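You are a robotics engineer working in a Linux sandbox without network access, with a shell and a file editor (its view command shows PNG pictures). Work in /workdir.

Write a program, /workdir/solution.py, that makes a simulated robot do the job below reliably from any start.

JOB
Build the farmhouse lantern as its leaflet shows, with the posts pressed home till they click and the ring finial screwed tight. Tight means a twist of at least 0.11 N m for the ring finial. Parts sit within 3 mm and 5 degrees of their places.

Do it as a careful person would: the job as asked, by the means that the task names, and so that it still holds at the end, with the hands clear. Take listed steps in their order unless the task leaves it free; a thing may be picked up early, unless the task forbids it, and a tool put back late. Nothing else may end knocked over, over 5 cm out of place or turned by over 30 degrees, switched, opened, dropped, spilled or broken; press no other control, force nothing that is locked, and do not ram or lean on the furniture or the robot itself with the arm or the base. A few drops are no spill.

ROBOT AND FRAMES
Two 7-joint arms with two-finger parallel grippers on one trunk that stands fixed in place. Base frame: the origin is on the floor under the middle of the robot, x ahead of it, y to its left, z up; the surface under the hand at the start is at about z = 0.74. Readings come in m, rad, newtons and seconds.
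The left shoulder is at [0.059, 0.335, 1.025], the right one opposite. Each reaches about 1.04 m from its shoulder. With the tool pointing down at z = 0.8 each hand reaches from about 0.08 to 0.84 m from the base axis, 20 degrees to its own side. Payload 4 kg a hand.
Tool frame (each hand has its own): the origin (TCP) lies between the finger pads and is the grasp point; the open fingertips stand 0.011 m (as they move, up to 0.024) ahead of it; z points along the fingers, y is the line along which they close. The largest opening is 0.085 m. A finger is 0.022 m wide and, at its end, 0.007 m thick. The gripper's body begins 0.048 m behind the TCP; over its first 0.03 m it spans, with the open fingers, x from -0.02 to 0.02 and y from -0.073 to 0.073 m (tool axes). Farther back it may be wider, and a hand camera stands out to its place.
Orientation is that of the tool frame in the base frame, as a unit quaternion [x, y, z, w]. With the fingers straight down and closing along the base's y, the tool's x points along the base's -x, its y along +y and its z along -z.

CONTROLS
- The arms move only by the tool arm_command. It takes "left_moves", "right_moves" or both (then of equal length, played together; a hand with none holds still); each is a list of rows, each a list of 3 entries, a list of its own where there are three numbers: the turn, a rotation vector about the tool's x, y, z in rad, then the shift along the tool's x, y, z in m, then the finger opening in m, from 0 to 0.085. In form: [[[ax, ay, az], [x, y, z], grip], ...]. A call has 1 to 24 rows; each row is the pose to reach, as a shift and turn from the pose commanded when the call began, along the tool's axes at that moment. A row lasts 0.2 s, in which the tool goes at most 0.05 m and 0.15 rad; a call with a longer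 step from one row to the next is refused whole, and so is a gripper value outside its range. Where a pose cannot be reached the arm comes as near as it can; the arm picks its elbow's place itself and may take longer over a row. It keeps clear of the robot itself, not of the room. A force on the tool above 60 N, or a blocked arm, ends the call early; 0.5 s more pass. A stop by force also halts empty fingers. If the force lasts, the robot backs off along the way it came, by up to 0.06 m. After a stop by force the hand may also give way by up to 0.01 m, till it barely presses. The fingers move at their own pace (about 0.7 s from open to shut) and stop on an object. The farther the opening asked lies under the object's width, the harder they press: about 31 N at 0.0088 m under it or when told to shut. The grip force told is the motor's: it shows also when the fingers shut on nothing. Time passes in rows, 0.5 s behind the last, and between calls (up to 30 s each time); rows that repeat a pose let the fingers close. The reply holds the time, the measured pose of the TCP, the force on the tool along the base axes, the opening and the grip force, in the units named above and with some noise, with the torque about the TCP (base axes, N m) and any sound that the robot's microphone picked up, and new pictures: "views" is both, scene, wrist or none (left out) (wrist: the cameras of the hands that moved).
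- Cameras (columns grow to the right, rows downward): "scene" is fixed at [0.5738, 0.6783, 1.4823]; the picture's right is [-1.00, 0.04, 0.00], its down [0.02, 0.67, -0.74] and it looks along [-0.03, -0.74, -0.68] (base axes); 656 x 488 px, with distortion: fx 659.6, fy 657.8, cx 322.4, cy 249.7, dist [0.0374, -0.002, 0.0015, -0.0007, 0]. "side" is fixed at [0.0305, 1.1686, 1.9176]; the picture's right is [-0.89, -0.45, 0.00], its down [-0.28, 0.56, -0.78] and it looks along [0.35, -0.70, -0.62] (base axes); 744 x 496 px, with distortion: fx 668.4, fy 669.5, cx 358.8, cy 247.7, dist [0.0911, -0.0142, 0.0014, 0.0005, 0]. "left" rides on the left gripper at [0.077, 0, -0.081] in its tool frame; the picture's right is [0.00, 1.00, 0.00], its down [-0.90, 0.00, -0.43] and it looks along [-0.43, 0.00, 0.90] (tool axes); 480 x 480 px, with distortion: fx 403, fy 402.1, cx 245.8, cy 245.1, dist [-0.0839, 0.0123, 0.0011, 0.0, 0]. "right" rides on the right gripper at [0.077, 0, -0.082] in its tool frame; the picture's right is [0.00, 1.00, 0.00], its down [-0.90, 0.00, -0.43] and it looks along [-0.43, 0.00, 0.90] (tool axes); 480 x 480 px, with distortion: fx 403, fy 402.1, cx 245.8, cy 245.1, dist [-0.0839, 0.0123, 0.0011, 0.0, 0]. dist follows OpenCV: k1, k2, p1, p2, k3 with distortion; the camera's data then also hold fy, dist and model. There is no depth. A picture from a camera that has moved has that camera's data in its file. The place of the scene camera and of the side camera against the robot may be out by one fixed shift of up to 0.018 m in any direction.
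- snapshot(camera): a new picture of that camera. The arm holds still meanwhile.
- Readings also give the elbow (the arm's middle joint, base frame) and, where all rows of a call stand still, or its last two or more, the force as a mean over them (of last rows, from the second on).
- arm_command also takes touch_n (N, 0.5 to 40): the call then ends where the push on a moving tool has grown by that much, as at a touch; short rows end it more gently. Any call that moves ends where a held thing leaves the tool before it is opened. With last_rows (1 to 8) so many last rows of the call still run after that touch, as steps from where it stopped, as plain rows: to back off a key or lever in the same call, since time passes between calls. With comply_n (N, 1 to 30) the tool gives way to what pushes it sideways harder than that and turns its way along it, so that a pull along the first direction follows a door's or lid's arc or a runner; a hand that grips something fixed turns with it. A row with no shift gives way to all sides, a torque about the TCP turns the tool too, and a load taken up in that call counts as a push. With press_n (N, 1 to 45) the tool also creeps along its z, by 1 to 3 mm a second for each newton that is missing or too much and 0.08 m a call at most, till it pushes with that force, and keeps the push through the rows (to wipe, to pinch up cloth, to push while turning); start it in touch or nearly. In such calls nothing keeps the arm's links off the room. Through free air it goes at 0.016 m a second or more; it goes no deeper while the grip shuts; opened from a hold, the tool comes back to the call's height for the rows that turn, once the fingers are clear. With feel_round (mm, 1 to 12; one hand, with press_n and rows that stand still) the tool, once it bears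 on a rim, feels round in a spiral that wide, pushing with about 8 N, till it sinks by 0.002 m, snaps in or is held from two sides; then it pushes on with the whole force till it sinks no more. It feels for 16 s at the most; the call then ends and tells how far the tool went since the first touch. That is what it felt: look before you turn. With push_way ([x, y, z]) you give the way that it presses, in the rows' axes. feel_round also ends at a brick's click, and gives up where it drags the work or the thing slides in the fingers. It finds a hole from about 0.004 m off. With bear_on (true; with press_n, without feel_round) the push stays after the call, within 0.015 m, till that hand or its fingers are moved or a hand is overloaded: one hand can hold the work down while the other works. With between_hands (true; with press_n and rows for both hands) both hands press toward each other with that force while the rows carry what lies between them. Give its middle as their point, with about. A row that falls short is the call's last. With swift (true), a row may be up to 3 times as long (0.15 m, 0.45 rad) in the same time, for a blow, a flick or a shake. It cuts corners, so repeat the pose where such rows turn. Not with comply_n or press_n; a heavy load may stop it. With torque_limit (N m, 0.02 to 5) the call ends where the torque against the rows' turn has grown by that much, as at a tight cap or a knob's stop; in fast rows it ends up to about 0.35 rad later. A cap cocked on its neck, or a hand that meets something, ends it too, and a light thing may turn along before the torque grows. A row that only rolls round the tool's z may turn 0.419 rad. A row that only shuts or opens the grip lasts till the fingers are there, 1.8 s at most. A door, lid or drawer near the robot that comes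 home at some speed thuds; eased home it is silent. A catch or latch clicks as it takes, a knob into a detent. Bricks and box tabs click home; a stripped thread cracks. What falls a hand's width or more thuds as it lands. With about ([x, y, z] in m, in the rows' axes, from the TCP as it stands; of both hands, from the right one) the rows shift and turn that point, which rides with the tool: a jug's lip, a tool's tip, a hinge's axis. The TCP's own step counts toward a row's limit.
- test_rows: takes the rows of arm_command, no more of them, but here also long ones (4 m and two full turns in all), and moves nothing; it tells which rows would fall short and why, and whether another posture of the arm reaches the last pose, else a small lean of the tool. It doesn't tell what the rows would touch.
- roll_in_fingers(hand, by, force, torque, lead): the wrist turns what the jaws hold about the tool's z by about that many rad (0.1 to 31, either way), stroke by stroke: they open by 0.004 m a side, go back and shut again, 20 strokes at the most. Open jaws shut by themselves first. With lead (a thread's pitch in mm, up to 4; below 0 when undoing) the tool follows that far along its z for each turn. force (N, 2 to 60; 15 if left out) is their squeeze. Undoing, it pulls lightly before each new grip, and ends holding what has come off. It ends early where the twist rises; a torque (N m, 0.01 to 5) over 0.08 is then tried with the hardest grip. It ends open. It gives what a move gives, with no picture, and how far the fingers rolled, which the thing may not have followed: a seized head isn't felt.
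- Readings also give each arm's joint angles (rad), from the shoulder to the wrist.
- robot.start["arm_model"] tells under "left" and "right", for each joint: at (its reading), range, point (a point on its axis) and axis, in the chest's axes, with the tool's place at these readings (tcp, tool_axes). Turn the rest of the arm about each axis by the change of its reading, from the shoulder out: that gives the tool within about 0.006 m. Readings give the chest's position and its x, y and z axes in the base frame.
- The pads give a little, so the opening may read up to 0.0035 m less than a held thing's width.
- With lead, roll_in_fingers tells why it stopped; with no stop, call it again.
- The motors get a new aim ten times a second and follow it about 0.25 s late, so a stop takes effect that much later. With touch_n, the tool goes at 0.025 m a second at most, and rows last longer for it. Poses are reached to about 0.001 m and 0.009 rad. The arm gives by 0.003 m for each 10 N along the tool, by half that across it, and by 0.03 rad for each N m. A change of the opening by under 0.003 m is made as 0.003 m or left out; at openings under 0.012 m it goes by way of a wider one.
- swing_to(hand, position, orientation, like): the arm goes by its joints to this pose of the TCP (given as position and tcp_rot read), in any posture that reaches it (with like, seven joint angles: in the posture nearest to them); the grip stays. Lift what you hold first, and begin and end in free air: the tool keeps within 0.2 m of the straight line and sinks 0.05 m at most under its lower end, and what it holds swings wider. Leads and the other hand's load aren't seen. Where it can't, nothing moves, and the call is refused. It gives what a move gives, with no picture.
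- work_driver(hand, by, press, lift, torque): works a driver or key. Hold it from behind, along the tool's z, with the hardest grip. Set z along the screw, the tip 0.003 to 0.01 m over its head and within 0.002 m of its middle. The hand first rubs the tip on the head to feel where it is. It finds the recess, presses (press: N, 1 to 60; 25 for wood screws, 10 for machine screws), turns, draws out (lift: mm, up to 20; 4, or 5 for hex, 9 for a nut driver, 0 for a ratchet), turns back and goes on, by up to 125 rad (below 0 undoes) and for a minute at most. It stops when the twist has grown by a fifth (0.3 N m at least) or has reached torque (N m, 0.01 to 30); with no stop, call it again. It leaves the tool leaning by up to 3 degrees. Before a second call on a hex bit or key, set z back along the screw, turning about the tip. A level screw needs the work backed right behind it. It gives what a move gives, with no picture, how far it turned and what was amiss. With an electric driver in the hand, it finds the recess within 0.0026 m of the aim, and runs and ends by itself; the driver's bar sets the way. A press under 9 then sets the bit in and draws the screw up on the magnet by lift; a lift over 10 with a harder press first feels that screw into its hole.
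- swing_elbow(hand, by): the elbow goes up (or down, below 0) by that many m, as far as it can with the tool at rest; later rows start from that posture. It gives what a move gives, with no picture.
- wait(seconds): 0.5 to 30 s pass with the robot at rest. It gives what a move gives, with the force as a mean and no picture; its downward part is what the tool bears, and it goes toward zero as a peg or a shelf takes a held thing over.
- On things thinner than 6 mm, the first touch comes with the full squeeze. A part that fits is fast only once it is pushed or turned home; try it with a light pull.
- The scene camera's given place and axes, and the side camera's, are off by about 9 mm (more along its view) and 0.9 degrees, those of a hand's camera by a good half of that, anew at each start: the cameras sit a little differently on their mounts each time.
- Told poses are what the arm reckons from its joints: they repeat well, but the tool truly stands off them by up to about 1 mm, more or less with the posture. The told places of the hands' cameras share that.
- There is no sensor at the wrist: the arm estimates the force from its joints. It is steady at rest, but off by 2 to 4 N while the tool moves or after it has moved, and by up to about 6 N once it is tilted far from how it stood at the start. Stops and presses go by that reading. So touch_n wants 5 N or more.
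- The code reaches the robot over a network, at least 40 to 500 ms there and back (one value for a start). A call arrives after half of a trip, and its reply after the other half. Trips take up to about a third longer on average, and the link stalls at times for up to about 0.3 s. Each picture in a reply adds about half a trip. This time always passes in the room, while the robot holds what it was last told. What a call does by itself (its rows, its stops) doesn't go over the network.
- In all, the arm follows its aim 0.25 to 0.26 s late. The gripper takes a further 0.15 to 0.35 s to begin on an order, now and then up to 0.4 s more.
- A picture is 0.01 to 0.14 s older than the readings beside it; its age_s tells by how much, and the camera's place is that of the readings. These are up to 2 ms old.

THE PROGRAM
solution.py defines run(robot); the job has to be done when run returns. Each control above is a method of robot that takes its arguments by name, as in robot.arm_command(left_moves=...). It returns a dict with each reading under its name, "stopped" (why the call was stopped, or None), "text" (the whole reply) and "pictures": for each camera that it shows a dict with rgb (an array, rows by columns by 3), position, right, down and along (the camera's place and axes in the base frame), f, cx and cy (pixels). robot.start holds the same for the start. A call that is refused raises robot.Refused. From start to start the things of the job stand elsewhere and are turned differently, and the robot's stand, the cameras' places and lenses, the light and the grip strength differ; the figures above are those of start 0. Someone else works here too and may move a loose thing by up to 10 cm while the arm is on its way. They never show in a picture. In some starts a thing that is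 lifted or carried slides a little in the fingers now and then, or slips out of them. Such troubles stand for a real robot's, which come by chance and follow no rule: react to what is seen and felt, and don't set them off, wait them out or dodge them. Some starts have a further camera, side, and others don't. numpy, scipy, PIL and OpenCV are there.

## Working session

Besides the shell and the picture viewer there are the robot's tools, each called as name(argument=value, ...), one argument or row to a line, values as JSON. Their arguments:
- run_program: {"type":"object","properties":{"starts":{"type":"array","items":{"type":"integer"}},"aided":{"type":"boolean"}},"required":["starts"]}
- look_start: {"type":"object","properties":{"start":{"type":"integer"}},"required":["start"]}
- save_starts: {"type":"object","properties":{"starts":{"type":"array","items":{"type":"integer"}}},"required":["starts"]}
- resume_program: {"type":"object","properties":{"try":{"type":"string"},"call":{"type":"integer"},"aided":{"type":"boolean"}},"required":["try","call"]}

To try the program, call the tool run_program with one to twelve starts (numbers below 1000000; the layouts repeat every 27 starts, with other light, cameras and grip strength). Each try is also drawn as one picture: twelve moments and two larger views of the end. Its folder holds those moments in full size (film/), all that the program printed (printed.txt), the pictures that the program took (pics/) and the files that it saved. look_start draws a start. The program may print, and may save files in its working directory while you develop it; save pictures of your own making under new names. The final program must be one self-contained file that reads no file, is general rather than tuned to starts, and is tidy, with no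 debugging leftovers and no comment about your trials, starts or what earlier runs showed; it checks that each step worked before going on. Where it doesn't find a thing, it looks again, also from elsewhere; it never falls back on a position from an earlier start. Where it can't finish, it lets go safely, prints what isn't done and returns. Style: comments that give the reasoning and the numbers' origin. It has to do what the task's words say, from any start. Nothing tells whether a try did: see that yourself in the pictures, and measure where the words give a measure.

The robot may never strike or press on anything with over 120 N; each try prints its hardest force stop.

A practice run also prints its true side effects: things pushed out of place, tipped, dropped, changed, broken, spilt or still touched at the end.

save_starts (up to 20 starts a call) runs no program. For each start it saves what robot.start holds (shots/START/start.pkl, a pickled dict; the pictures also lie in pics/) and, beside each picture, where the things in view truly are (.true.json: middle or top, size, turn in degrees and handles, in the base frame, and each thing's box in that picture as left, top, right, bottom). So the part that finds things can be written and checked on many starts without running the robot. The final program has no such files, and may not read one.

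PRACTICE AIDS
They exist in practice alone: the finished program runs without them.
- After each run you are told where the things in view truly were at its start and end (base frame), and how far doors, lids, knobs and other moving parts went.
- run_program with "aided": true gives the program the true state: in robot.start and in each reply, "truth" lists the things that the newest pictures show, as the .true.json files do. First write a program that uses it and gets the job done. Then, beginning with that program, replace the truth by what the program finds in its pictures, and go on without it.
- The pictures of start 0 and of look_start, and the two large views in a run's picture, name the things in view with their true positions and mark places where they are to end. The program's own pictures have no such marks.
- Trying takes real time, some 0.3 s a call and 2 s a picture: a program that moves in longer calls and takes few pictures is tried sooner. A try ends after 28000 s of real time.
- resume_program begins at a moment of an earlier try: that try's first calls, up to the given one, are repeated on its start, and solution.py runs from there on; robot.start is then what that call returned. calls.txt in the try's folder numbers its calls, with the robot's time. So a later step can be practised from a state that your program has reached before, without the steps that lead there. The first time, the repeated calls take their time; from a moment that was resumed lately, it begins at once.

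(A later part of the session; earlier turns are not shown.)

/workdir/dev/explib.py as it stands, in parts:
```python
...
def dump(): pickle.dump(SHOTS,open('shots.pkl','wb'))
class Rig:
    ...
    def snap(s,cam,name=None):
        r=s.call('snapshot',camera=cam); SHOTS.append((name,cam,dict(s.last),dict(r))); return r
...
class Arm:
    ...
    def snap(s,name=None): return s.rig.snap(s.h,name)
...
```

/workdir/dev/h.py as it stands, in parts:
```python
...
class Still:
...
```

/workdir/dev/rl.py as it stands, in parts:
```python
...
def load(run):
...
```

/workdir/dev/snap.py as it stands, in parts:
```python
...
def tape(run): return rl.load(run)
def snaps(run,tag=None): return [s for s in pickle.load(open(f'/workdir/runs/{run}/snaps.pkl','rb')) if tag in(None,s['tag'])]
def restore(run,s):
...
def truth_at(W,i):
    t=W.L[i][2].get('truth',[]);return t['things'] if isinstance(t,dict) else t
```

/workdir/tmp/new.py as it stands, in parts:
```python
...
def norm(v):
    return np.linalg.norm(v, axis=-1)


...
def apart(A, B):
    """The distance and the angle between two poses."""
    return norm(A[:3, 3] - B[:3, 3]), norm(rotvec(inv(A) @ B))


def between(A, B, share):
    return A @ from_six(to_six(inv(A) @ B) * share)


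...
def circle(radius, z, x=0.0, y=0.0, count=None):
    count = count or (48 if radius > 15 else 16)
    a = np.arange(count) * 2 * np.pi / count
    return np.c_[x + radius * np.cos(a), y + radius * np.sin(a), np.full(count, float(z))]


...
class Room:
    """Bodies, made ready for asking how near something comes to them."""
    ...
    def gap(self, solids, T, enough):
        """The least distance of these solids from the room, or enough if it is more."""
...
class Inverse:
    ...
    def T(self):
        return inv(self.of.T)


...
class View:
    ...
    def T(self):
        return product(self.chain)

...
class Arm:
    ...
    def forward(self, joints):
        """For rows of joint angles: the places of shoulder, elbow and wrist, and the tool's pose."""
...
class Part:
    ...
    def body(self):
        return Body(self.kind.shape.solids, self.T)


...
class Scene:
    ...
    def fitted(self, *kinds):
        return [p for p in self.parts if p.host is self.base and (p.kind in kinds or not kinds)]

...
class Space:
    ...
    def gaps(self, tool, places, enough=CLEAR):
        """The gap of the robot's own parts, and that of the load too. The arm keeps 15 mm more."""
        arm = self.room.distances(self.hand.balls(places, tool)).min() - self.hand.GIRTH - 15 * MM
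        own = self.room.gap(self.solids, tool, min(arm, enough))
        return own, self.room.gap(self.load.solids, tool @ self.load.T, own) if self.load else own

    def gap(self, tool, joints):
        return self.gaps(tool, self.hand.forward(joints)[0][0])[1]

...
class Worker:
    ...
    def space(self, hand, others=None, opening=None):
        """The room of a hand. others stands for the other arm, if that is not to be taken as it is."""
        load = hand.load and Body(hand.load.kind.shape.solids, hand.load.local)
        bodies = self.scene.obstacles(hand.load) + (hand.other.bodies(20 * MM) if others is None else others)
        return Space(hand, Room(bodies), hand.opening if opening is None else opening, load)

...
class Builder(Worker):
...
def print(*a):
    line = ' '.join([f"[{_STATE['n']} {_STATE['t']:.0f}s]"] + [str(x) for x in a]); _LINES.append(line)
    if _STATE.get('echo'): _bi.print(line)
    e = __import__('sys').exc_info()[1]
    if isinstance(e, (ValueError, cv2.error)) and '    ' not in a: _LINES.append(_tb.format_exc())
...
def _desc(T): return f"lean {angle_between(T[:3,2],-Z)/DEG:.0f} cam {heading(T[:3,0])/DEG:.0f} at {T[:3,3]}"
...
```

```bash
cd /workdir && cat src/d_arm.py
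```

```text
# ------------------------------------------------------------------------------------------
# The arms
# ------------------------------------------------------------------------------------------

WIDE_OPEN = 0.085


@lru_cache(maxsize=None)
def finger_solids(opening_mm):
    """Both fingers with their links, pads first, in the tool's frame (from side views of a hand)."""
    half, tip = opening_mm / 2, fingertip(opening_mm * MM) / MM
    knuckle, heel = (half + 7.5, tip - 44.5), (half + 25.5, tip - 51)
    crank = np.array([56.9, -65.2]) + np.array([5.2, -24.4]) * opening_mm / 85

    def link(half_x, side, *joints):
        return Solid([(x, side * (y + dy), z + dz) for x in (half_x, -half_x) for y, z in joints
                      for dy, dz, _ in circle(6, 0, count=6)])

    solids = [Solid(box(11, 3.5, tip - 37.5, tip, 0, side * (half + 3.5))) for side in (1, -1)]
    for side in (1, -1):
        solids += [Solid(box(10.5, 3, tip - 40, tip - 6, 0, side * (half + 10))), link(14, side, knuckle, heel),
                   link(19.5, side, knuckle, (13.2, -77.5)), link(14, side, heel, crank), link(19.5, side, crank, (30, -84))]
    return solids


PALM = [Solid(box(20, 22, -60, -48), box(20, 42, -96, -75)),
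        Solid(circle(39, -250, count=12), circle(39, -95, count=12)),
        Solid(box(15, 23, -117, -78, -40)),
        Solid([(x, y, z) for y in (15, -15) for x, z in ((37, -125), (37, -112), (64, -90), (89, -79), (100, -101), (75, -115))]),
        Solid(box(26, 47, -163, -134, 56))]


def pads_shape():
    """The outlines of the dark pads, 1.5 mm thick, when the fingers are wide open. Their corners are rounded."""
    s, half, tip = Shape(dark=True), WIDE_OPEN / MM / 2, fingertip(WIDE_OPEN) / MM
    for side in (1, -1):
        s.edge((-7, side * half, tip), (7, side * half, tip), -side * Y, Z)
        s.edge((-11, side * half, tip - 5), (-11, side * half, tip - 33), -side * Y, -X)
        s.edge((11, side * (half + 1.5), tip - 5), (11, side * (half + 1.5), tip - 33), X, side * Y)
    return s


PADS = pads_shape()
ROLLING_HAND = [Solid(circle(108, -170, count=16), circle(108, -75, count=16), circle(50, 25, count=16))]


def hand_solids(opening):
    return finger_solids(int(round(opening / MM))) + PALM


def tool_pose(place, yaw, lean):
    """Fingers down, the camera on the side that yaw points to, the fingers tipped that way by lean."""
    return upright(place, yaw) @ turn(X * np.pi) @ turn(Y * lean)


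class Arm:
    """The geometry of one arm: a ball joint at the shoulder, an elbow and a ball joint at the
    wrist. The real one has offsets of some mm, which is near enough to choose postures by."""

    GIRTH = 0.05
    SWIVELS = np.array([0, 25, -20]) * DEG   # the elbow, outward from straight above

    def __init__(self, start, name):
        model = start["arm_model"][name]
        joints = np.array(model["point"] + [model["tcp"]])
        self.side = 1 if name == "left" else -1
        self.shoulder = np.array(start["chest position"]) + [joints[0, 0], joints[0, 1], joints[1, 2]]
        self.upper, self.fore, self.wrist = norm(np.diff(joints[1::2], axis=0))
        # The last 6 mm of the full stretch take the elbow through 15 degrees; it lags there.
        self.reach = self.upper + self.fore - 0.007
        self.limits = np.array(model["range"])[:, 1]
        self.signs = np.array([-1, 1, 1, 1, 1, 1, 1] if name == "left" else [1, 1, -1, 1, -1, 1, -1])
        self.links = [[Solid(circle(self.GIRTH / MM, -40, count=8), circle(self.GIRTH / MM, length / MM + 40, count=8))]
                      for length in (self.upper, self.fore, 0.03)]
        self.shunned = []   # postures that the robot wouldn't swing to, or in which a grasp has failed
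        self.misses = []    # tool poses at which a grasp has failed in this step
        # Out of the other hand's way, and above all that can stand on the table.
        self.parked = self.postures(tool_pose((0.36, self.side * 0.41, 1.1), self.side * 15 * DEG, 10 * DEG)[None, None])[0][0, 0]

    def forward(self, joints):
        """For rows of joint angles: the places of shoulder, elbow and wrist, and the tool's pose."""
        t = np.atleast_2d(joints) * self.signs
        upper = Rotation.from_euler("ZY", t[:, :2])
        fore = upper * Rotation.from_euler("ZY", t[:, 2:4])
        hand = fore * Rotation.from_euler("ZYZ", t[:, 4:] + [0, 0, np.pi])
        elbow = self.shoulder + upper.apply(Z) * self.upper
        wrist = elbow + fore.apply(Z) * self.fore
        tools = np.tile(np.eye(4), (len(t), 1, 1))
        tools[:, :3, :3], tools[:, :3, 3] = hand.as_matrix(), wrist + hand.apply(Z) * self.wrist
        return np.stack([np.broadcast_to(self.shoulder, elbow.shape), elbow, wrist], 1), tools

    def elbow(self, span, swivel):
        """The elbow's place for a place of the wrist, both counted from the shoulder."""
        stretch, along = np.minimum(norm(span), self.reach)[..., None], unit(span)
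        ahead = np.minimum((self.upper ** 2 - self.fore ** 2 + stretch ** 2) / (2 * stretch), self.upper)
        above = unit(Z - along * along[..., 2:])
        outward = np.cross(above, along) * self.side
        return ahead * along + np.sqrt(np.maximum(self.upper ** 2 - ahead ** 2, 0)) * (np.cos(swivel) * above + np.sin(swivel) * outward)

    def backward(self, tools, swivel, flip):
        """Joint angles for tool poses, and how far the wrist is from the shoulder."""
        span = tools[:, :3, 3] - tools[:, :3, 2] * self.wrist - self.shoulder
        elbow = self.elbow(span, swivel)
        back = np.where((elbow[:, :2] * span[:, :2]).sum(1) < 0, -1, 1)
        first = np.c_[heading(elbow * back[:, None]), back * np.arccos(unit(elbow)[:, 2])]
        upper = Rotation.from_euler("ZY", first)
        f = upper.inv().apply(unit(span - elbow))
        second = np.c_[heading(f), np.arccos(np.clip(f[:, 2], -1, 1))]
        M = (upper * Rotation.from_euler("ZY", second)).inv().as_matrix() @ tools[:, :3, :3]
        third = np.c_[heading(M[:, :, 2] * flip), flip * np.arccos(np.clip(M[:, 2, 2], -1, 1)),
                      np.arctan2(-flip * M[:, 2, 1], flip * M[:, 2, 0])]
        return np.c_[first, second, third] * self.signs, norm(span)

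    def strain(self, joints, stretch):
        """How awkward postures are. Near a joint's end, at full stretch and where two axes line
        up, straight moves make the elbow wander off or fall short."""
        q = np.abs(joints)
        cost = ((q[:, 2] / 1.2) ** 2 + (q[:, 4] / 1.8) ** 2 + (q[:, 6] / 2.1) ** 4 + (q[:, 5] / 1.9) ** 8
                + 3 * np.exp(-(q[:, 5] / 0.3) ** 2) + 0.7 * np.exp(-(q[:, 1] / 0.15) ** 2)
                + (np.maximum(stretch - self.reach + 0.04, 0) / 0.028) ** 2
                + sum(1.5 * (np.abs(joints - shunned).max(1) < 0.3) for shunned in self.shunned))
        return np.where((q > self.limits - 0.12).any(1) | (stretch > self.reach + 1e-4), np.inf, cost)

    def postures(self, tools):
        """For rows of tool poses that lie on a short way each: the least awkward joint angles that
        follow the way, and their strain (inf: out of reach)."""
        count, stops = tools.shape[:2]
        ways = [self.backward(tools.reshape(-1, 4, 4), swivel, flip) for swivel in self.SWIVELS for flip in (1, -1)]
        joints = np.array([way[0] for way in ways]).reshape(-1, count, stops, 7)
        costs = np.array([self.strain(*way) for way in ways]).reshape(-1, count, stops).max(2)
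        costs = np.where(np.ptp(joints, axis=2).max(2) < 1, costs, np.inf) + np.repeat(np.abs(self.SWIVELS), 2)[:, None]
        best = costs.argmin(0), np.arange(count)
        return joints[best], costs[best]

    def following(self, tool, joints):
        """The joint angles that a straight move from this posture to a pose nearby ends in, or None."""
        (shoulder, elbow, wrist), = self.forward(joints)[0]
        along = unit(wrist - shoulder)
        above = unit(Z - along * along[2])
        swivel = np.arctan2((elbow - shoulder) @ np.cross(above, along) * self.side, (elbow - shoulder) @ above)
        ways = [self.backward(tool[None], swivel, flip) for flip in (1, -1)]
        q, stretch = min(ways, key=lambda way: norm(way[0][0] - joints))
        return q[0] if np.isfinite(self.strain(q, stretch)[0]) and np.abs(q[0] - joints).max() < 1.2 else None

    def eased(self, tools, pivots, most):
        """Tool poses, leant about points toward the shoulder as far as the arm's reach and the
        wrist's bend ask for."""
        wrists = tools[..., :3, 3] - tools[..., :3, 2] * self.wrist
        span = wrists - self.shoulder
        axis = np.cross(span, wrists - pivots)
        too_far = 1.08 * (norm(span) - self.reach + 0.5 * MM) * norm(span) / np.maximum(norm(axis), 1e-6)
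        too_bent = np.arccos((unit(span - self.elbow(span, 0.0)) * tools[..., :3, 2]).sum(-1).clip(-1, 1)) - self.limits[5] + 0.14
        lean = np.clip(np.maximum(too_far, too_bent), 0, most)
        R = Rotation.from_rotvec((unit(axis) * lean[..., None]).reshape(-1, 3)).as_matrix().reshape(tools.shape[:-2] + (3, 3))
        leant = tools.copy()
        leant[..., :3, 3] -= pivots
        leant[..., :3, :] = R @ leant[..., :3, :]
        leant[..., :3, 3] += pivots
        return leant

    def balls(self, places, tool):
        """Centres of balls that fill the arm from above the shoulder to the hand."""
        stops = np.vstack([places, backed(tool, self.wrist - 0.06)[:3, 3]])
        return np.vstack([np.linspace(a, b, n) for a, b, n in zip(stops, stops[1:], (9, 7, 2))])[2:]

    def limbs(self, joints, tool, opening, padding=0.0):
        """The bodies of the arm and the hand in a posture."""
        stops = np.vstack([self.forward(joints)[0][0], tool[:3, 3]])
        return [Body(hand_solids(opening), tool, padding)] + [
            Body(link, shift(a) @ swing(Z, b - a), padding) for link, a, b in zip(self.links, stops, stops[1:])]


class Robot:
    """The line to the robot: the newest readings, and what the microphone has picked up."""

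    def __init__(self, robot):
        self.robot, self.readings, self.clicks = robot, robot.start, 0
        self.hands = Hand(self, "left"), Hand(self, "right")

    def call(self, control, **arguments):
        try:
            reply = getattr(self.robot, control)(**arguments)
        except self.robot.Refused as refusal:
            raise NoWay(f"{control} was refused: {refusal}") from refusal
        if "left_position" in reply:
            self.readings = reply
        heard = [line for line in reply["text"].splitlines() if line.startswith("heard")]
        self.clicks += any("snap" in line or "click" in line for line in heard)
        return reply


class Hand(Arm):
    """One arm as it stands, with its camera, and the ways to move it."""

    def __init__(self, line, name):
        start = line.readings
        super().__init__(start, name)
        self.line, self.name = line, name
        self.order = WIDE_OPEN
        self.load = None
        self.lens = start["pictures"][name]
        self.told_mount = inv(self.T) @ camera_pose(self.lens)
        self.mount = self.told_mount
        self.note_aim(None)

    def reading(self, what):
        return np.array(self.line.readings[f"{self.name}_{what}"])

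    @property
    def T(self):
        return pose(Rotation.from_quat(self.reading("tcp_rot")).as_matrix(), self.reading("position"))

    @property
    def joints(self):
        return self.reading("joint angles")

    @property
    def opening(self):
        return float(self.reading("opening"))

    @property
    def is_parked(self):
        return apart(self.T, self.forward(self.parked)[1][0])[0] < 20 * MM

    @property
    def other(self):
        return next(hand for hand in self.line.hands if hand is not self)

    def bodies(self, padding=0.0):
        return self.limbs(self.joints, self.T, self.opening, padding)

    def view(self, picture):
        """The camera's axes are told to one more decimal than the tool's, so they give the turn."""
        tool = pose(camera_pose(picture)[:3, :3] @ self.told_mount[:3, :3].T, self.T[:3, 3])
        view = View(picture, [tool, self.mount], [Body(finger_solids(int(round(self.opening / MM))), tool)] + self.other.bodies())
        view.hand = self
        return view

    def aimed(self, target, distance, yaw, lean):
        """The tool pose from which the camera looks straight at a point."""
        T = tool_pose((0, 0, 0), yaw, lean)
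        return shift(target - apply(T @ self.mount, distance * Z)) @ T

    def look(self):
        return self.view(self.line.call("snapshot", camera=self.name)["pictures"][self.name])

    def outcome(self, reply):
        """True if the move ended at the touch or the twist that was asked for; other stops raise."""
        stopped = reply["stopped"] or ""
        if stopped and "asked" not in stopped:
            raise Mishap(stopped)
        if self.load and self.opening < self.load.width - 4.5 * MM:
            raise Mishap(f"the {self.load.kind.name} has slipped out")
        return bool(stopped)

    def play(self, poses, **options):
        """Go through these poses, one a row. True if that ended at a touch or a twist asked for."""
        for first in range(0, len(poses), 24):
            these = poses[first:first + 24]
            steps = [to_six(inv(self.aim) @ T) for T in these]
            rows = [[step[:3].tolist(), step[3:].tolist(), self.order] for step in steps]
            reply = self.line.call("arm_command", **{f"{self.name}_moves": rows}, **options)
            self.note_aim(None if reply["stopped"] or "press_n" in options else these[-1], norm(steps[-1][3:]) > 1 * MM)
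            if self.outcome(reply):
                return True
        return False

    def note_aim(self, asked, moved=True):
        """Rows count from the commanded pose, which isn't told. The joints move in steps of 0.1
        degrees, so each move lands about 0.4 mm off it by chance. Undoing the last such error
        would only add it to the next; the mean over several moves tells the commanded pose."""
        distance, angle = (np.inf, np.inf) if asked is None else apart(asked, self.T)
        if distance > 2 * MM or angle > 0.6 * DEG:
            self.aim, self.landings = self.T, 1
        else:
            self.landings = min(self.landings + moved, 6)
            self.aim = between(asked, self.T, moved / self.landings)

    def glide(self, *stops, step=0.02, turn_step=0.08, **options):
        """Straight lines through these poses, so far and so much round in each row."""
        poses = [self.aim]
        for stop in stops:
            start = poses[-1]
            distance, angle = apart(start, stop)
            count = max(1, int(np.ceil(max(distance / step, angle / turn_step))))
            poses += [between(start, stop, (k + 1) / count) for k in range(count)]
        return self.play(poses[1:], **options)

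    @property
    def rolled(self):
        """How far the wrist stands from its middle, turning about the fingers."""
        return self.joints[6] * self.signs[6]

    @property
    def twist(self):
        """The torque against a clockwise roll."""
        return -self.reading("moment") @ self.T[:3, 2]

    def roll(self, angle, step, **options):
        count = int(np.ceil(abs(angle) / step - 1e-6))
        return self.play([self.aim @ turn(Z * angle * (k + 1) / count) for k in range(count)], **options)

    def press(self, force, rows=6):
        """Push straight down. The push stays until the hand is moved."""
        self.play([self.aim] * rows, press_n=force, push_way=(-self.T[2, :3]).tolist())

    def grip(self, opening):
        if abs(opening - self.order) > 1e-4:
            self.order = float(np.clip(opening, 0.0, WIDE_OPEN))
            self.play([self.aim])

    def swing_to(self, T, joints):
        """The robot refuses a swing that comes near itself. Rows along the same path are never
        refused, but may fall short or end in another posture. True if the swing was made."""
        quaternion = Rotation.from_matrix(T[:3, :3]).as_quat()
        try:
            reply = self.line.call("swing_to", hand=self.name, position=T[:3, 3].tolist(), orientation=quaternion.tolist(), like=joints.tolist())
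        except NoWay:
            self.shunned.append(joints)
            for stop in [*self.forward(np.linspace(self.joints, joints, 13)[1:-1])[1], T]:
                self.glide(stop)
                if apart(self.T, stop)[0] > 10 * MM:
                    break
            return False
        self.note_aim(None)
        self.outcome(reply)
        return True


def camera_pose(picture):
    u, _, v = np.linalg.svd(np.c_[picture["right"], picture["down"], picture["along"]])
    return pose(u @ v, picture["position"])
```

```bash
cd /workdir && cat > dev/s56.py <<'E'
exec(open('/workdir/dev/snap.py').read())
run='030_start241'
s=[s for s in snaps(run,'fetch') if s['n']<=523][-1];W=restore(run,s);L=W.L
for i in range(521,530):
    n,kw,r=L[i]
    print(i,n,{k:(np.round(v,3).tolist() if k in('position','like') else v if k=='hand' else '') for k,v in kw.items()})
    if isinstance(r,dict) and 'left_position' in r and n!='snapshot':
        for h in ('left','right'): print('     ',h,r[h+'_position'],r[h+'_joint angles'],r[h+'_elbow'])
        print('     ',[l for l in r['text'].split('\n') if not l.startswith(('left','right','chest','t:','truth'))][:4])
    t=truth_at(W,i)
    if t: print('   truth',[(k['name'],k['centre'],k['tilt']) for k in t if k['name'] in('lantern roof','lantern base')])
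E
python3 dev/s56.py | cut -c1-420
```

```text
521 snapshot {'camera': ''}
   truth [('lantern roof', [0.61, -0.115, 0.949], 0), ('lantern base', [0.61, -0.115, 0.761], 0)]
522 snapshot {'camera': ''}
   truth [('lantern roof', [0.61, -0.115, 0.949], 0), ('lantern base', [0.61, -0.115, 0.761], 0)]
523 arm_command {'left_moves': ''}
      left [0.5367, 0.0142, 0.9943] [0.131, 0.593, -0.054, 2.234, 0.963, -1.091, -0.246] [0.294, 0.3052, 1.3741]
      right [0.6095, -0.1152, 1.0427] [0.372, 0.712, 0.007, 0.831, -0.007, 1.597, -0.361] [0.3178, -0.2348, 1.3429]
      []
   truth [('lantern roof', [0.61, -0.115, 0.949], 0), ('lantern base', [0.61, -0.115, 0.761], 0)]
524 swing_to {'hand': 'left', 'position': [0.499, 0.023, 0.846], 'orientation': '', 'like': [0.509, 0.642, -0.0, 1.685, -0.286, 0.664, 1.015]}
      left [0.4997, 0.0236, 0.8464] [0.492, 0.641, -0.023, 1.686, -0.264, 0.656, 0.995] [0.284, 0.2161, 1.362]
      right [0.6099, -0.1159, 1.0426] [0.372, 0.712, 0.007, 0.831, -0.005, 1.595, -0.361] [0.3178, -0.2348, 1.3429]
      []
   truth [('lantern roof', [0.579, 0.019, 0.916], 55), ('lantern base', [0.618, -0.132, 0.811], 55)]
525 arm_command {'right_moves': ''}
      left [0.4995, 0.0236, 0.8462] [0.492, 0.641, -0.023, 1.686, -0.264, 0.656, 0.995] [0.284, 0.2161, 1.362]
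      right [0.6099, -0.1159, 1.0426] [0.372, 0.712, 0.007, 0.831, -0.005, 1.595, -0.361] [0.3178, -0.2348, 1.3429]
      []
   truth [('lantern roof', [0.579, 0.019, 0.915], 56), ('lantern base', [0.618, -0.132, 0.811], 56)]
526 swing_to {'hand': 'right', 'position': [0.767, -0.474, 1.033], 'orientation': '', 'like': [-0.044, 0.576, 0.003, 1.447, 0.837, 0.5, -0.511]}
      left [0.4996, 0.0235, 0.8461] [0.492, 0.642, -0.023, 1.686, -0.262, 0.656, 0.995] [0.284, 0.2161, 1.362]
      right [0.767, -0.4736, 1.0329] [-0.058, 0.576, -0.016, 1.445, 0.859, 0.508, -0.527] [0.289, -0.3489, 1.378]
      []
   truth [('lantern roof', [0.579, 0.018, 0.915], 56)]
527 swing_to {'hand': 'right', 'position': [0.538, -0.234, 1.073], 'orientation': '', 'like': [-0.46, 0.44, -0.0, 2.063, 1.68, -1.324, -0.661]}
      left [0.4995, 0.0237, 0.846] [0.492, 0.641, -0.023, 1.686, -0.262, 0.656, 0.995] [0.284, 0.2161, 1.362]
      right [0.538, -0.2342, 1.0731] [-0.487, 0.44, -0.031, 2.061, 1.684, -1.311, -0.665] [0.216, -0.418, 1.4059]
      []
   truth [('lantern roof', [0.579, 0.019, 0.915], 56)]
528 snapshot {'camera': ''}
   truth [('lantern roof', [0.579, 0.019, 0.915], 56)]
529 arm_command {'left_moves': '', 'touch_n': ''}
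      left [0.5004, 0.018, 0.8214] [0.482, 0.689, -0.045, 1.696, -0.271, 0.593, 1.012] [0.3002, 0.2109, 1.3499]
      right [0.5379, -0.2342, 1.0732] [-0.487, 0.44, -0.031, 2.061, 1.684, -1.312, -0.663] [0.216, -0.418, 1.4059]
      ["stopped in row 7 (left hand): the force on the tool changed by as much as was asked; the commanded pose now lies on the row's line, as far along as the tool got"]
   truth [('lantern roof', [0.578, 0.022, 0.912], 57)]
```

View /workdir/runs/030_start241/film/09_1347s.png

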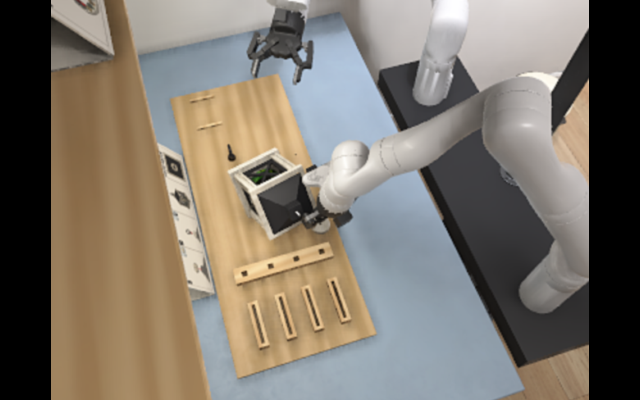

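```bash
cd /workdir && cat > dev/s57.py <<'E'
exec(open('/workdir/dev/snap.py').read())
run='030_start241'
s=[s for s in snaps(run,'fetch') if s['n']<=523][-1];W=restore(run,s);L=W.L
W.line.readings=L[523][2];h=W.left
q0=h.joints;q1=np.array(L[524][1]['like'])
print('open',h.opening,L[524][2]['left_opening'],L[523][2]['t'],L[524][2]['t']);print(L[524][2]['text'][:1200])
sp=W.space(h)
room=Room([p.body() for p in W.scene.fitted()])
for f in np.linspace(0,1,21):
    q=q0+f*(q1-q0);pl,T=h.forward(q)
    print(round(f,2),T[0][:3,3],_desc(T[0])[:18],round(sp.gaps(T[0],pl[0],0.1)[1]*1000,1),round(room.gap(sp.solids,T[0],0.1)*1000,1))
E
python3 dev/s57.py | cut -c1-420
```

```text
open 0.0703 0.0703 1325.6 1333.4
t: 1333.4
left_position: [0.4997, 0.0236, 0.8464]
left_tcp_rot: [0.788, -0.604, 0.098, 0.073]
left_force: [1.0, 4.1, 1.7]
left_moment: [-0.31, 0.08, -0.12]
left_opening: 0.0703
left_gripper_force: 0.3
left_joint angles: [0.492, 0.641, -0.023, 1.686, -0.264, 0.656, 0.995]
left_elbow: [0.284, 0.2161, 1.362]
right_position: [0.6099, -0.1159, 1.0426]
right_tcp_rot: [1.0, 0.003, 0.001, -0.001]
right_force: [2.6, -1.4, -1.3]
right_moment: [0.27, 0.35, -0.09]
right_opening: 0.0524
right_gripper_force: 0.1
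right_joint angles: [0.372, 0.712, 0.007, 0.831, -0.005, 1.595, -0.361]
right_elbow: [0.3178, -0.2348, 1.3429]
chest position: [0.0001, 0.0002, 1.0249]
chest axes: [[1.0, 0.0, 0.0], [0.0, 1.0, -0.0001], [0.0, 0.0001, 1.0]]
0.0 [0.538 0.015 0.995] lean 75 cam -60 at 54.5 56.9
0.05 [0.56  0.023 0.98 ] lean 72 cam -70 at 43.0 44.0
0.1 [0.579 0.032 0.967] lean 69 cam -74 at 39.3 39.3
0.15 [0.596 0.041 0.954] lean 66 cam -77 at 45.1 45.1
0.2 [0.611 0.051 0.942] lean 63 cam -77 at 45.6 45.6
0.25 [0.623 0.061 0.93 ] lean 60 cam -77 at 41.6 41.6
0.3 [0.633 0.07  0.919] lean 57 cam -76 at 38.2 38.2
0.35 [0.639 0.079 0.909] lean 54 cam -75 at 36.5 36.5
0.4 [0.643 0.087 0.899] lean 51 cam -74 at 36.9 36.9
0.45 [0.644 0.093 0.89 ] lean 47 cam -72 at 40.2 40.2
0.5 [0.642 0.097 0.88 ] lean 44 cam -71 at 43.0 43.0
0.55 [0.637 0.1   0.872] lean 41 cam -70 at 41.8 41.8
0.6 [0.63  0.101 0.864] lean 37 cam -69 at 42.4 42.4
0.65 [0.621 0.099 0.857] lean 34 cam -69 at 42.9 42.9
0.7 [0.609 0.095 0.851] lean 30 cam -69 at 41.2 41.2
0.75 [0.595 0.088 0.846] lean 27 cam -69 at 39.3 39.3
0.8 [0.579 0.079 0.842] lean 23 cam -69 at 37.1 37.1
0.85 [0.561 0.068 0.84 ] lean 20 cam -70 at 33.8 33.8
0.9 [0.542 0.055 0.84 ] lean 17 cam -72 at 29.2 29.2
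0.95 [0.521 0.04  0.842] lean 15 cam -73 at 24.0 24.0
1.0 [0.499 0.023 0.846] lean 14 cam -75 at 25.5 25.5
```

```bash
cd /workdir && cat > dev/s58.py <<'E'
import pickle,glob,numpy as np
rows=[]
for f in sorted(glob.glob('/workdir/runs/0[23][0-9]_*/log.pkl')):
    if f.split('/')[-2]<'025': continue
    L=pickle.load(open(f,'rb'));prev=None;pn=None
    for i,(n,kw,r) in enumerate(L):
        if not(isinstance(r,dict) and 'left_position' in r):
            if n!='snapshot': pn=None
            continue
        if n=='swing_to' and prev is not None:
            h=kw['hand'];q0=np.array(prev[h+'_joint angles']);q1=np.array(r[h+'_joint angles'])
            rows.append(dict(run=f.split('/')[-2],i=i,h=h,q0=q0,q1=q1,dt=r['t']-prev['t'],pn=pn,ph=L[i-1][1].get('hand'),p0=np.array(prev[h+'_position']),p1=np.array(r[h+'_position']),other=np.array(prev[('left' if h=='right' else 'right')+'_joint angles']),stopped=r['stopped']))
        prev=r;pn=n
pickle.dump(rows,open('/workdir/tmp/swings.pkl','wb'))
print(len(rows))
import cv2
im=np.full((700,1300,3),255,np.uint8)
for r in rows:
    d=np.abs(r['q1']-r['q0']).max();chain=r['pn']=='swing_to' and r['ph']==r['h']
    flip=r['q0'][5]*r['q1'][5]<0
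    cv2.circle(im,(int(d*280),700-int(r['dt']*35)),3 if chain else 1,(0,0,255) if flip else (255,0,0),-1)
    if r['run']=='030_start241' and r['i']==524: cv2.circle(im,(int(d*280),700-int(r['dt']*35)),9,(0,160,0),2)
for k in range(0,20,2): cv2.putText(im,str(k),(0,700-k*35),0,0.5,(0,0,0))
for k in range(1,5): cv2.putText(im,str(k),(k*280,695),0,0.5,(0,0,0))
cv2.imwrite('/workdir/tmp/a.png',im)
E
python3 dev/s58.py
```

```text
7549
```

View /workdir/tmp/a.png

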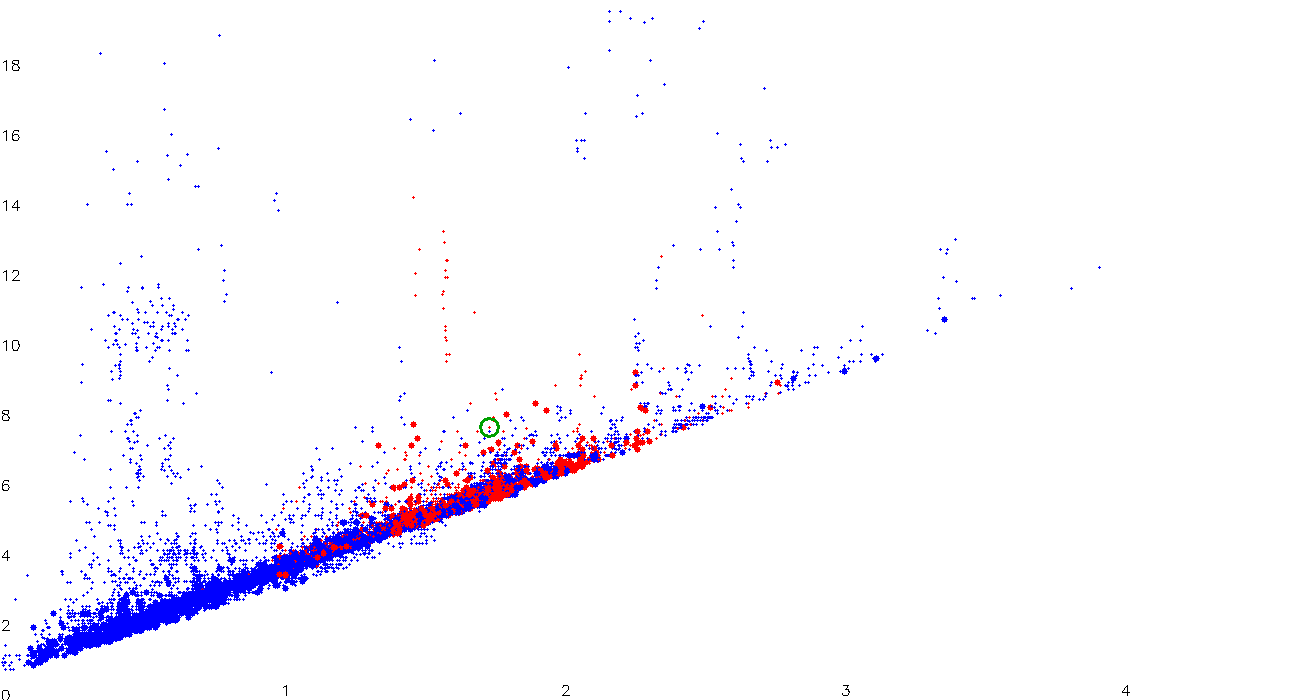

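```bash
cd /workdir && cat > dev/s59.py <<'E'
exec(open('/workdir/dev/snap.py').read())
rows=pickle.load(open('/workdir/tmp/swings.pkl','rb'))
W=Builder(Still(tape('030_start241')[0][2]))
import collections
by=collections.defaultdict(list)
for r in rows:
    r['d']=np.abs(r['q1']-r['q0']).max();r['chain']=r['pn']=='swing_to' and r['ph']==r['h'];r['flip']=r['q0'][5]*r['q1'][5]<0
c=[r for r in rows if r['chain'] and not r['flip']]
a,b=np.polyfit([r['d'] for r in c],[r['dt'] for r in c],1);print(a,b)
for r in rows: by[r['run']].append(r['dt']-a*r['d']-b)
for r in rows: r['ex']=r['dt']-a*r['d']-b-np.percentile(by[r['run']],20)
pickle.dump(rows,open('/workdir/tmp/swings2.pkl','wb'))
c=[r for r in rows if r['chain']]
print('nonflip',np.percentile([r['ex'] for r in c if not r['flip']],[0,5,50,95,99,100]),sum(not r['flip'] for r in c))
print('flip',np.percentile([r['ex'] for r in c if r['flip']],[0,5,50,75,90,95,99,100]),sum(r['flip'] for r in c))
def show(r):
    h=W.left if r['h']=='left' else W.right
    T=h.forward(np.linspace(r['q0'],r['q1'],30))[1];p=T[:,:3,3];ch=p[-1]-p[0]
    dev=norm(p-p[0]-np.clip((p-p[0])@ch/(ch@ch),0,1)[:,None]*ch).max();devp=norm(p-np.linspace(p[0],p[-1],30)).max()
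    print(f"{r['ex']:.1f} {r['h'][0]}",np.round(r['q0'],1),np.round(r['q1']-r['q0'],1),f"dev {dev:.2f} {devp:.2f} len {norm(ch):.2f} sink {min(p[0,2],p[-1,2])-p[:,2].min():.2f} rot {apart(T[0],T[-1])[1]:.2f}")
np.set_printoptions(precision=1,floatmode='fixed')
S=sorted(c,key=lambda r:-r['ex'])
for r in S[:26]: show(r)
print()
for r in [r for r in S if r['flip'] and r['ex']<0.15][::14][:16]: show(r)
print();show(next(r for r in rows if r['run']=='030_start241' and r['i']==524))
E
python3 dev/s59.py
```

```text
2.883659617861746 0.8652550488690525
nonflip [-0.482 -0.147  0.023  0.18   0.725  1.018] 1662
flip [-0.115 -0.041  0.059  0.114  0.353  0.779  1.937  2.694] 583
2.7 r [ 0.5  0.6 -0.1  0.9 -0.1  0.5 -0.3] [-0.3  0.0  0.1  1.3  1.0 -1.4  0.9] dev 0.14 0.14 len 0.43 sink 0.00 rot 1.49
2.6 r [ 0.4  0.7 -0.1  0.7 -0.3  0.5 -0.2] [-0.3 -0.1  0.1  1.5  1.3 -1.5  0.9] dev 0.17 0.17 len 0.47 sink 0.00 rot 1.68
2.5 r [ 0.5  0.7 -0.1  0.8 -0.0  0.6 -0.3] [-0.3 -0.0  0.0  1.4  1.0 -1.5  0.9] dev 0.15 0.15 len 0.42 sink 0.00 rot 1.53
2.3 r [-0.1  0.5 -0.0  2.1  1.0 -0.5  0.3] [ 0.1  0.3  0.0 -0.7 -1.1  1.5  1.3] dev 0.11 0.13 len 0.13 sink 0.00 rot 0.89
2.0 r [ 0.2  0.3 -0.0  1.5 -0.1  0.5  1.6] [-0.2  0.3 -0.0  0.7  0.9 -1.8 -1.8] dev 0.10 0.12 len 0.11 sink 0.00 rot 1.43
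2.0 r [-0.1  0.7  0.0  0.8 -0.3  0.5  1.5] [-0.4  0.2 -0.0  0.7  2.3 -2.1 -2.2] dev 0.13 0.24 len 0.43 sink 0.00 rot 1.42
1.9 l [ 0.7  0.5 -0.2  1.2 -0.2  0.8  1.3] [-0.7  0.1  0.1  0.9  1.4 -1.9 -1.7] dev 0.16 0.20 len 0.29 sink 0.00 rot 1.11
1.8 r [-0.2  0.3  0.1  1.8  0.1  0.5  1.0] [ 0.0  0.3 -0.1  0.2  1.3 -1.7 -1.4] dev 0.13 0.15 len 0.36 sink 0.00 rot 1.29
1.7 r [ 0.4  0.3 -0.0  1.1 -0.2  0.6 -2.1] [-0.3  0.4  0.0  1.0  0.9 -2.0  1.9] dev 0.15 0.15 len 0.31 sink 0.00 rot 2.41
1.5 r [-0.1  0.7  0.0  0.8 -0.3  0.5  1.4] [-0.4  0.2 -0.0  0.7  2.3 -2.1 -2.2] dev 0.13 0.25 len 0.44 sink 0.00 rot 1.43
1.5 l [ 0.1  0.0 -0.1  2.1  0.8 -0.5 -0.1] [-0.3 -0.1  0.2 -0.3 -0.8  1.8  0.1] dev 0.15 0.16 len 0.40 sink 0.00 rot 1.77
1.4 l [ 0.5  0.4 -0.1  1.8  0.8 -0.5  0.7] [ 0.2  0.6  0.1 -1.1 -0.8  1.8 -0.5] dev 0.12 0.13 len 0.26 sink 0.00 rot 1.74
1.3 l [ 0.2 -0.1 -0.0  1.9  0.3  0.5  0.0] [-0.2  0.6 -0.0 -0.0  1.4 -1.3 -0.9] dev 0.13 0.14 len 0.27 sink 0.00 rot 1.01
1.3 r [ 0.4  0.3 -0.0  1.5  0.1  0.7  0.7] [-0.2  0.2 -0.0  0.7  0.6 -1.7 -1.2] dev 0.09 0.09 len 0.09 sink 0.00 rot 1.13
1.3 l [ 0.3 -0.2 -0.0  1.9  0.4  0.6  0.1] [-0.3  0.8 -0.0 -0.0  1.4 -1.5 -0.9] dev 0.14 0.15 len 0.29 sink 0.00 rot 0.97
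1.2 l [-0.2  0.3 -0.0  1.4 -0.0  0.5  0.5] [ 0.1  0.5  0.0  0.2  1.8 -1.8 -1.3] dev 0.16 0.21 len 0.43 sink 0.00 rot 1.44
1.1 l [-0.1  0.3 -0.1  2.1  1.2 -1.1 -0.4] [ 0.1  0.4 -0.1 -1.3 -1.4  2.3  2.2] dev 0.15 0.23 len 0.22 sink 0.01 rot 1.22
1.1 l [ 0.3 -0.2  0.0  2.0  0.4  0.6  0.1] [-0.2  0.9 -0.0 -0.2  1.4 -1.4 -1.0] dev 0.15 0.16 len 0.32 sink 0.00 rot 0.96
1.0 l [-0.2  0.3  0.0  1.4 -0.1  0.5  0.5] [ 0.1  0.5 -0.0  0.1  1.8 -1.8 -1.4] dev 0.16 0.21 len 0.43 sink 0.00 rot 1.44
1.0 l [ 0.3  0.4 -0.1  1.1 -1.4 -0.5  0.0] [ 0.1  0.0 -0.0 -0.1 -0.1 -0.2 -0.1] dev 0.00 0.00 len 0.02 sink 0.00 rot 0.31
1.0 l [ 0.2 -0.2 -0.0  1.9  0.4  0.6  0.1] [-0.1  0.8  0.0 -0.0  1.2 -1.3 -0.9] dev 0.13 0.13 len 0.34 sink 0.00 rot 0.97
1.0 r [ 0.1  0.2 -0.0  1.8  1.4 -0.5 -0.5] [ 0.3  0.4  0.0 -0.7 -1.3  1.8 -0.3] dev 0.16 0.17 len 0.20 sink 0.00 rot 1.85
0.9 l [ 0.3 -0.2  0.0  2.0  0.4  0.6  0.1] [-0.2  0.9 -0.0 -0.2  1.4 -1.4 -1.0] dev 0.15 0.16 len 0.33 sink 0.00 rot 0.97
0.9 l [ 0.6  0.5 -0.2  1.2 -0.2  0.8  1.3] [-0.7  0.1  0.1  0.8  1.4 -1.9 -1.7] dev 0.15 0.20 len 0.29 sink 0.00 rot 1.11
0.9 r [ 0.4  0.4 -0.2  1.4  0.4 -0.5 -0.7] [ 0.0  0.4  0.1 -1.0 -0.4  2.3 -0.5] dev 0.14 0.14 len 0.38 sink 0.00 rot 1.97
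0.9 l [ 0.5  0.4 -0.1  1.8  0.8 -0.5  0.6] [ 0.2  0.6  0.1 -1.1 -0.8  1.7 -0.5] dev 0.12 0.13 len 0.26 sink 0.00 rot 1.73

0.1 r [-0.2 -0.1  0.1  1.8  0.0  1.3 -0.0] [ 1.0  0.7 -0.1  0.6 -0.5 -2.0  0.1] dev 0.08 0.11 len 0.44 sink 0.00 rot 0.98
0.1 r [0.1 0.4 0.0 1.5 0.6 0.5 0.0] [-0.3  0.6 -0.1  0.7  0.6 -1.8  0.0] dev 0.13 0.13 len 0.39 sink 0.03 rot 1.24
0.1 r [-0.1  0.6 -0.0  1.6  0.6  0.5  0.2] [-0.3  0.1 -0.0  0.5  0.5 -1.6  0.0] dev 0.06 0.08 len 0.22 sink 0.00 rot 1.25
0.1 r [0.1 0.6 0.0 1.7 0.6 0.5 0.1] [-0.6  0.0 -0.1  0.4  0.7 -1.5  0.1] dev 0.04 0.08 len 0.12 sink 0.00 rot 1.16
0.1 r [ 0.1 -0.4 -0.1  2.0  0.1  0.9  0.1] [-0.2  1.5  0.0  0.1  0.7 -2.2  0.0] dev 0.14 0.15 len 0.42 sink 0.00 rot 0.93
0.1 l [ 0.7  0.3 -0.1  1.9 -0.9 -0.5  0.1] [-0.9 -0.5  0.1 -0.1  0.9  1.8 -0.1] dev 0.06 0.10 len 0.51 sink 0.01 rot 1.10
0.1 l [ 0.1 -0.4 -0.1  2.0  0.1  0.9  0.1] [ 1.4  1.2  0.1  0.4 -1.5 -2.2 -0.1] dev 0.13 0.21 len 0.35 sink 0.02 rot 0.74
0.1 r [0.1 0.4 0.0 1.6 0.6 0.5 0.0] [-0.3  0.6 -0.1  0.6  0.7 -1.8  0.0] dev 0.13 0.13 len 0.37 sink 0.03 rot 1.25
0.1 r [-0.3 -0.1  0.0  1.8  0.0  1.3 -0.0] [ 1.1  0.7  0.0  0.5 -0.6 -2.0  0.2] dev 0.09 0.12 len 0.48 sink 0.00 rot 0.99
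0.1 l [ 0.7 -0.2  0.0  2.1  0.1  0.6 -0.6] [ 0.4  0.8  0.0  0.2 -1.0 -1.4  0.9] dev 0.09 0.10 len 0.25 sink 0.00 rot 0.43
0.1 r [-0.1  0.6  0.0  1.7  0.7  0.5  0.1] [-0.6  0.1 -0.1  0.4  0.8 -1.5  0.1] dev 0.04 0.09 len 0.12 sink 0.01 rot 1.13
0.1 l [ 0.9  0.2 -0.1  2.1 -1.7 -0.6  0.9] [-0.2 -0.1  0.1 -0.0  0.9  1.1 -0.7] dev 0.07 0.07 len 0.10 sink 0.00 rot 0.71
0.1 r [ 0.2  0.7 -0.3  1.2 -0.3  0.5  0.1] [-0.1  0.2 -0.2  0.4 -1.1 -1.2  1.2] dev 0.06 0.10 len 0.26 sink 0.00 rot 0.68
0.1 r [-0.5  0.6 -0.1  2.1  1.1 -1.5  0.2] [ 0.6  0.1  0.1 -0.9 -1.1  2.0 -0.2] dev 0.11 0.14 len 0.22 sink 0.00 rot 1.32
0.1 r [-0.3  0.5  0.0  2.1  0.9 -0.5  0.3] [-0.0  0.5 -0.0 -1.4 -0.8  1.8 -0.4] dev 0.06 0.13 len 0.18 sink 0.00 rot 1.57
0.1 r [ 0.4  0.4 -0.1  2.1  1.2 -0.5 -0.5] [ 0.6  0.2  0.1 -0.8 -0.3  1.9 -1.3] dev 0.10 0.10 len 0.12 sink 0.01 rot 1.76

1.6 l [ 0.1  0.6 -0.1  2.2  1.0 -1.1 -0.2] [ 0.4  0.0  0.0 -0.5 -1.2  1.7  1.2] dev 0.15 0.15 len 0.15 sink 0.01 rot 1.09
```

```bash
cd /workdir && cat > dev/s60.py <<'E'
exec(open('/workdir/dev/snap.py').read())
rows=pickle.load(open('/workdir/tmp/swings2.pkl','rb'))
W=Builder(Still(tape('030_start241')[0][2]))
c=[r for r in rows if r['chain'] and r['flip'] and not r['stopped']]
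def feats(r):
    h=W.left if r['h']=='left' else W.right
    Q=np.linspace(r['q0'],r['q1'],41);pl,T=h.forward(Q);F={}
    for name,p in (('tcp',T[:,:3,3]),('wrist',pl[:,2]),('flange',T[:,:3,3]-0.16*T[:,:3,2])):
        ch=p[-1]-p[0]
        F[name+'dev']=norm(p-p[0]-np.clip((p-p[0])@ch/(ch@ch),0,1)[:,None]*ch).max();F[name+'devp']=norm(p-np.linspace(p[0],p[-1],41)).max()
        F[name+'len']=norm(np.diff(p,axis=0)).sum();F[name+'speed']=norm(np.diff(p,axis=0)).max()*40/r['d']
        F[name+'sink']=min(p[0,2],p[-1,2])-p[:,2].min();F[name+'rise']=p[:,2].max()-max(p[0,2],p[-1,2]);F[name+'below']=(np.linspace(p[0,2],p[-1,2],41)-p[:,2]).max()
    w=np.array([apart(a,b)[1] for a,b in zip(T,T[1:])]);F['rotlen']=w.sum();F['rotspeed']=w.max()*40/r['d']
    F['rotdev']=max(apart(T[k],between(T[0],T[-1],k/40))[1] for k in range(0,41,4))
    dq=(r['q1']-r['q0'])*h.signs;F['norm']=norm(dq)/r['d'];F['q5']=abs(dq[4])/r['d'];F['q7']=abs(dq[6])/r['d'];F['q4']=abs(dq[3])/r['d']
    F['q5abs']=abs(dq[4]);F['q7abs']=abs(dq[6]);F['q57']=abs(dq[4]-dq[6]);F['q5+7']=abs(dq[4]+dq[6])
    return F
Fs=[feats(r) for r in c];ex=np.array([r['ex'] for r in c]);slow=ex>0.4;fast=ex<0.2
out=[]
for k in Fs[0]:
    v=np.array([f[k] for f in Fs]);auc=(v[slow][:,None]>v[fast][None]).mean();out.append((abs(auc-0.5),k,auc,np.percentile(v[slow],[0,10,50]),np.percentile(v[fast],[50,90,100])))
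for o in sorted(out,key=lambda o:-o[0])[:8]: print(o[1],round(o[2],3),o[3],o[4])
print(slow.sum(),fast.sum())
im=np.full((500,1300,3),255,np.uint8)
for j,o in enumerate(sorted(out,key=lambda o:-o[0])[:3]):
    v=np.array([f[o[1]] for f in Fs])
    for a,e in zip(v/v.max(),ex): cv2.circle(im,(int(430*j+10+400*a),int(460-e*150)),2,(0,0,0),-1)
    cv2.putText(im,f'{o[1]} max {v.max():.2f}',(430*j+10,20),0,0.6,(0,0,200))
cv2.imwrite('/workdir/tmp/a.png',im)
E
python3 dev/s60.py
```

```text
wristsink 0.0 [0. 0. 0.] [0. 0. 0.]
wristrise 0.053 [0. 0. 0.] [0.    0.    0.002]
flangerise 0.071 [0. 0. 0.] [0.    0.    0.032]
flangesink 0.102 [0. 0. 0.] [0.    0.006 0.048]
rotspeed 0.822 [0.581 0.973 1.396] [0.954 1.298 1.91 ]
norm 0.82 [1.115 1.293 1.586] [1.267 1.574 1.861]
tcpsink 0.189 [0. 0. 0.] [0.    0.025 0.035]
q7abs 0.804 [0.038 0.278 0.921] [0.281 1.037 1.941]
56 505/workdir/dev/s60.py:27: RuntimeWarning: invalid value encountered in divide
  for a,e in zip(v/v.max(),ex): cv2.circle(im,(int(430*j+10+400*a),int(460-e*150)),2,(0,0,0),-1)
Traceback (most recent call last):
  File "/workdir/dev/s60.py", line 27, in <module>
    for a,e in zip(v/v.max(),ex): cv2.circle(im,(int(430*j+10+400*a),int(460-e*150)),2,(0,0,0),-1)
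                                                 ~~~^^^^^^^^^^^^^^^^
ValueError: cannot convert float NaN to integer
```

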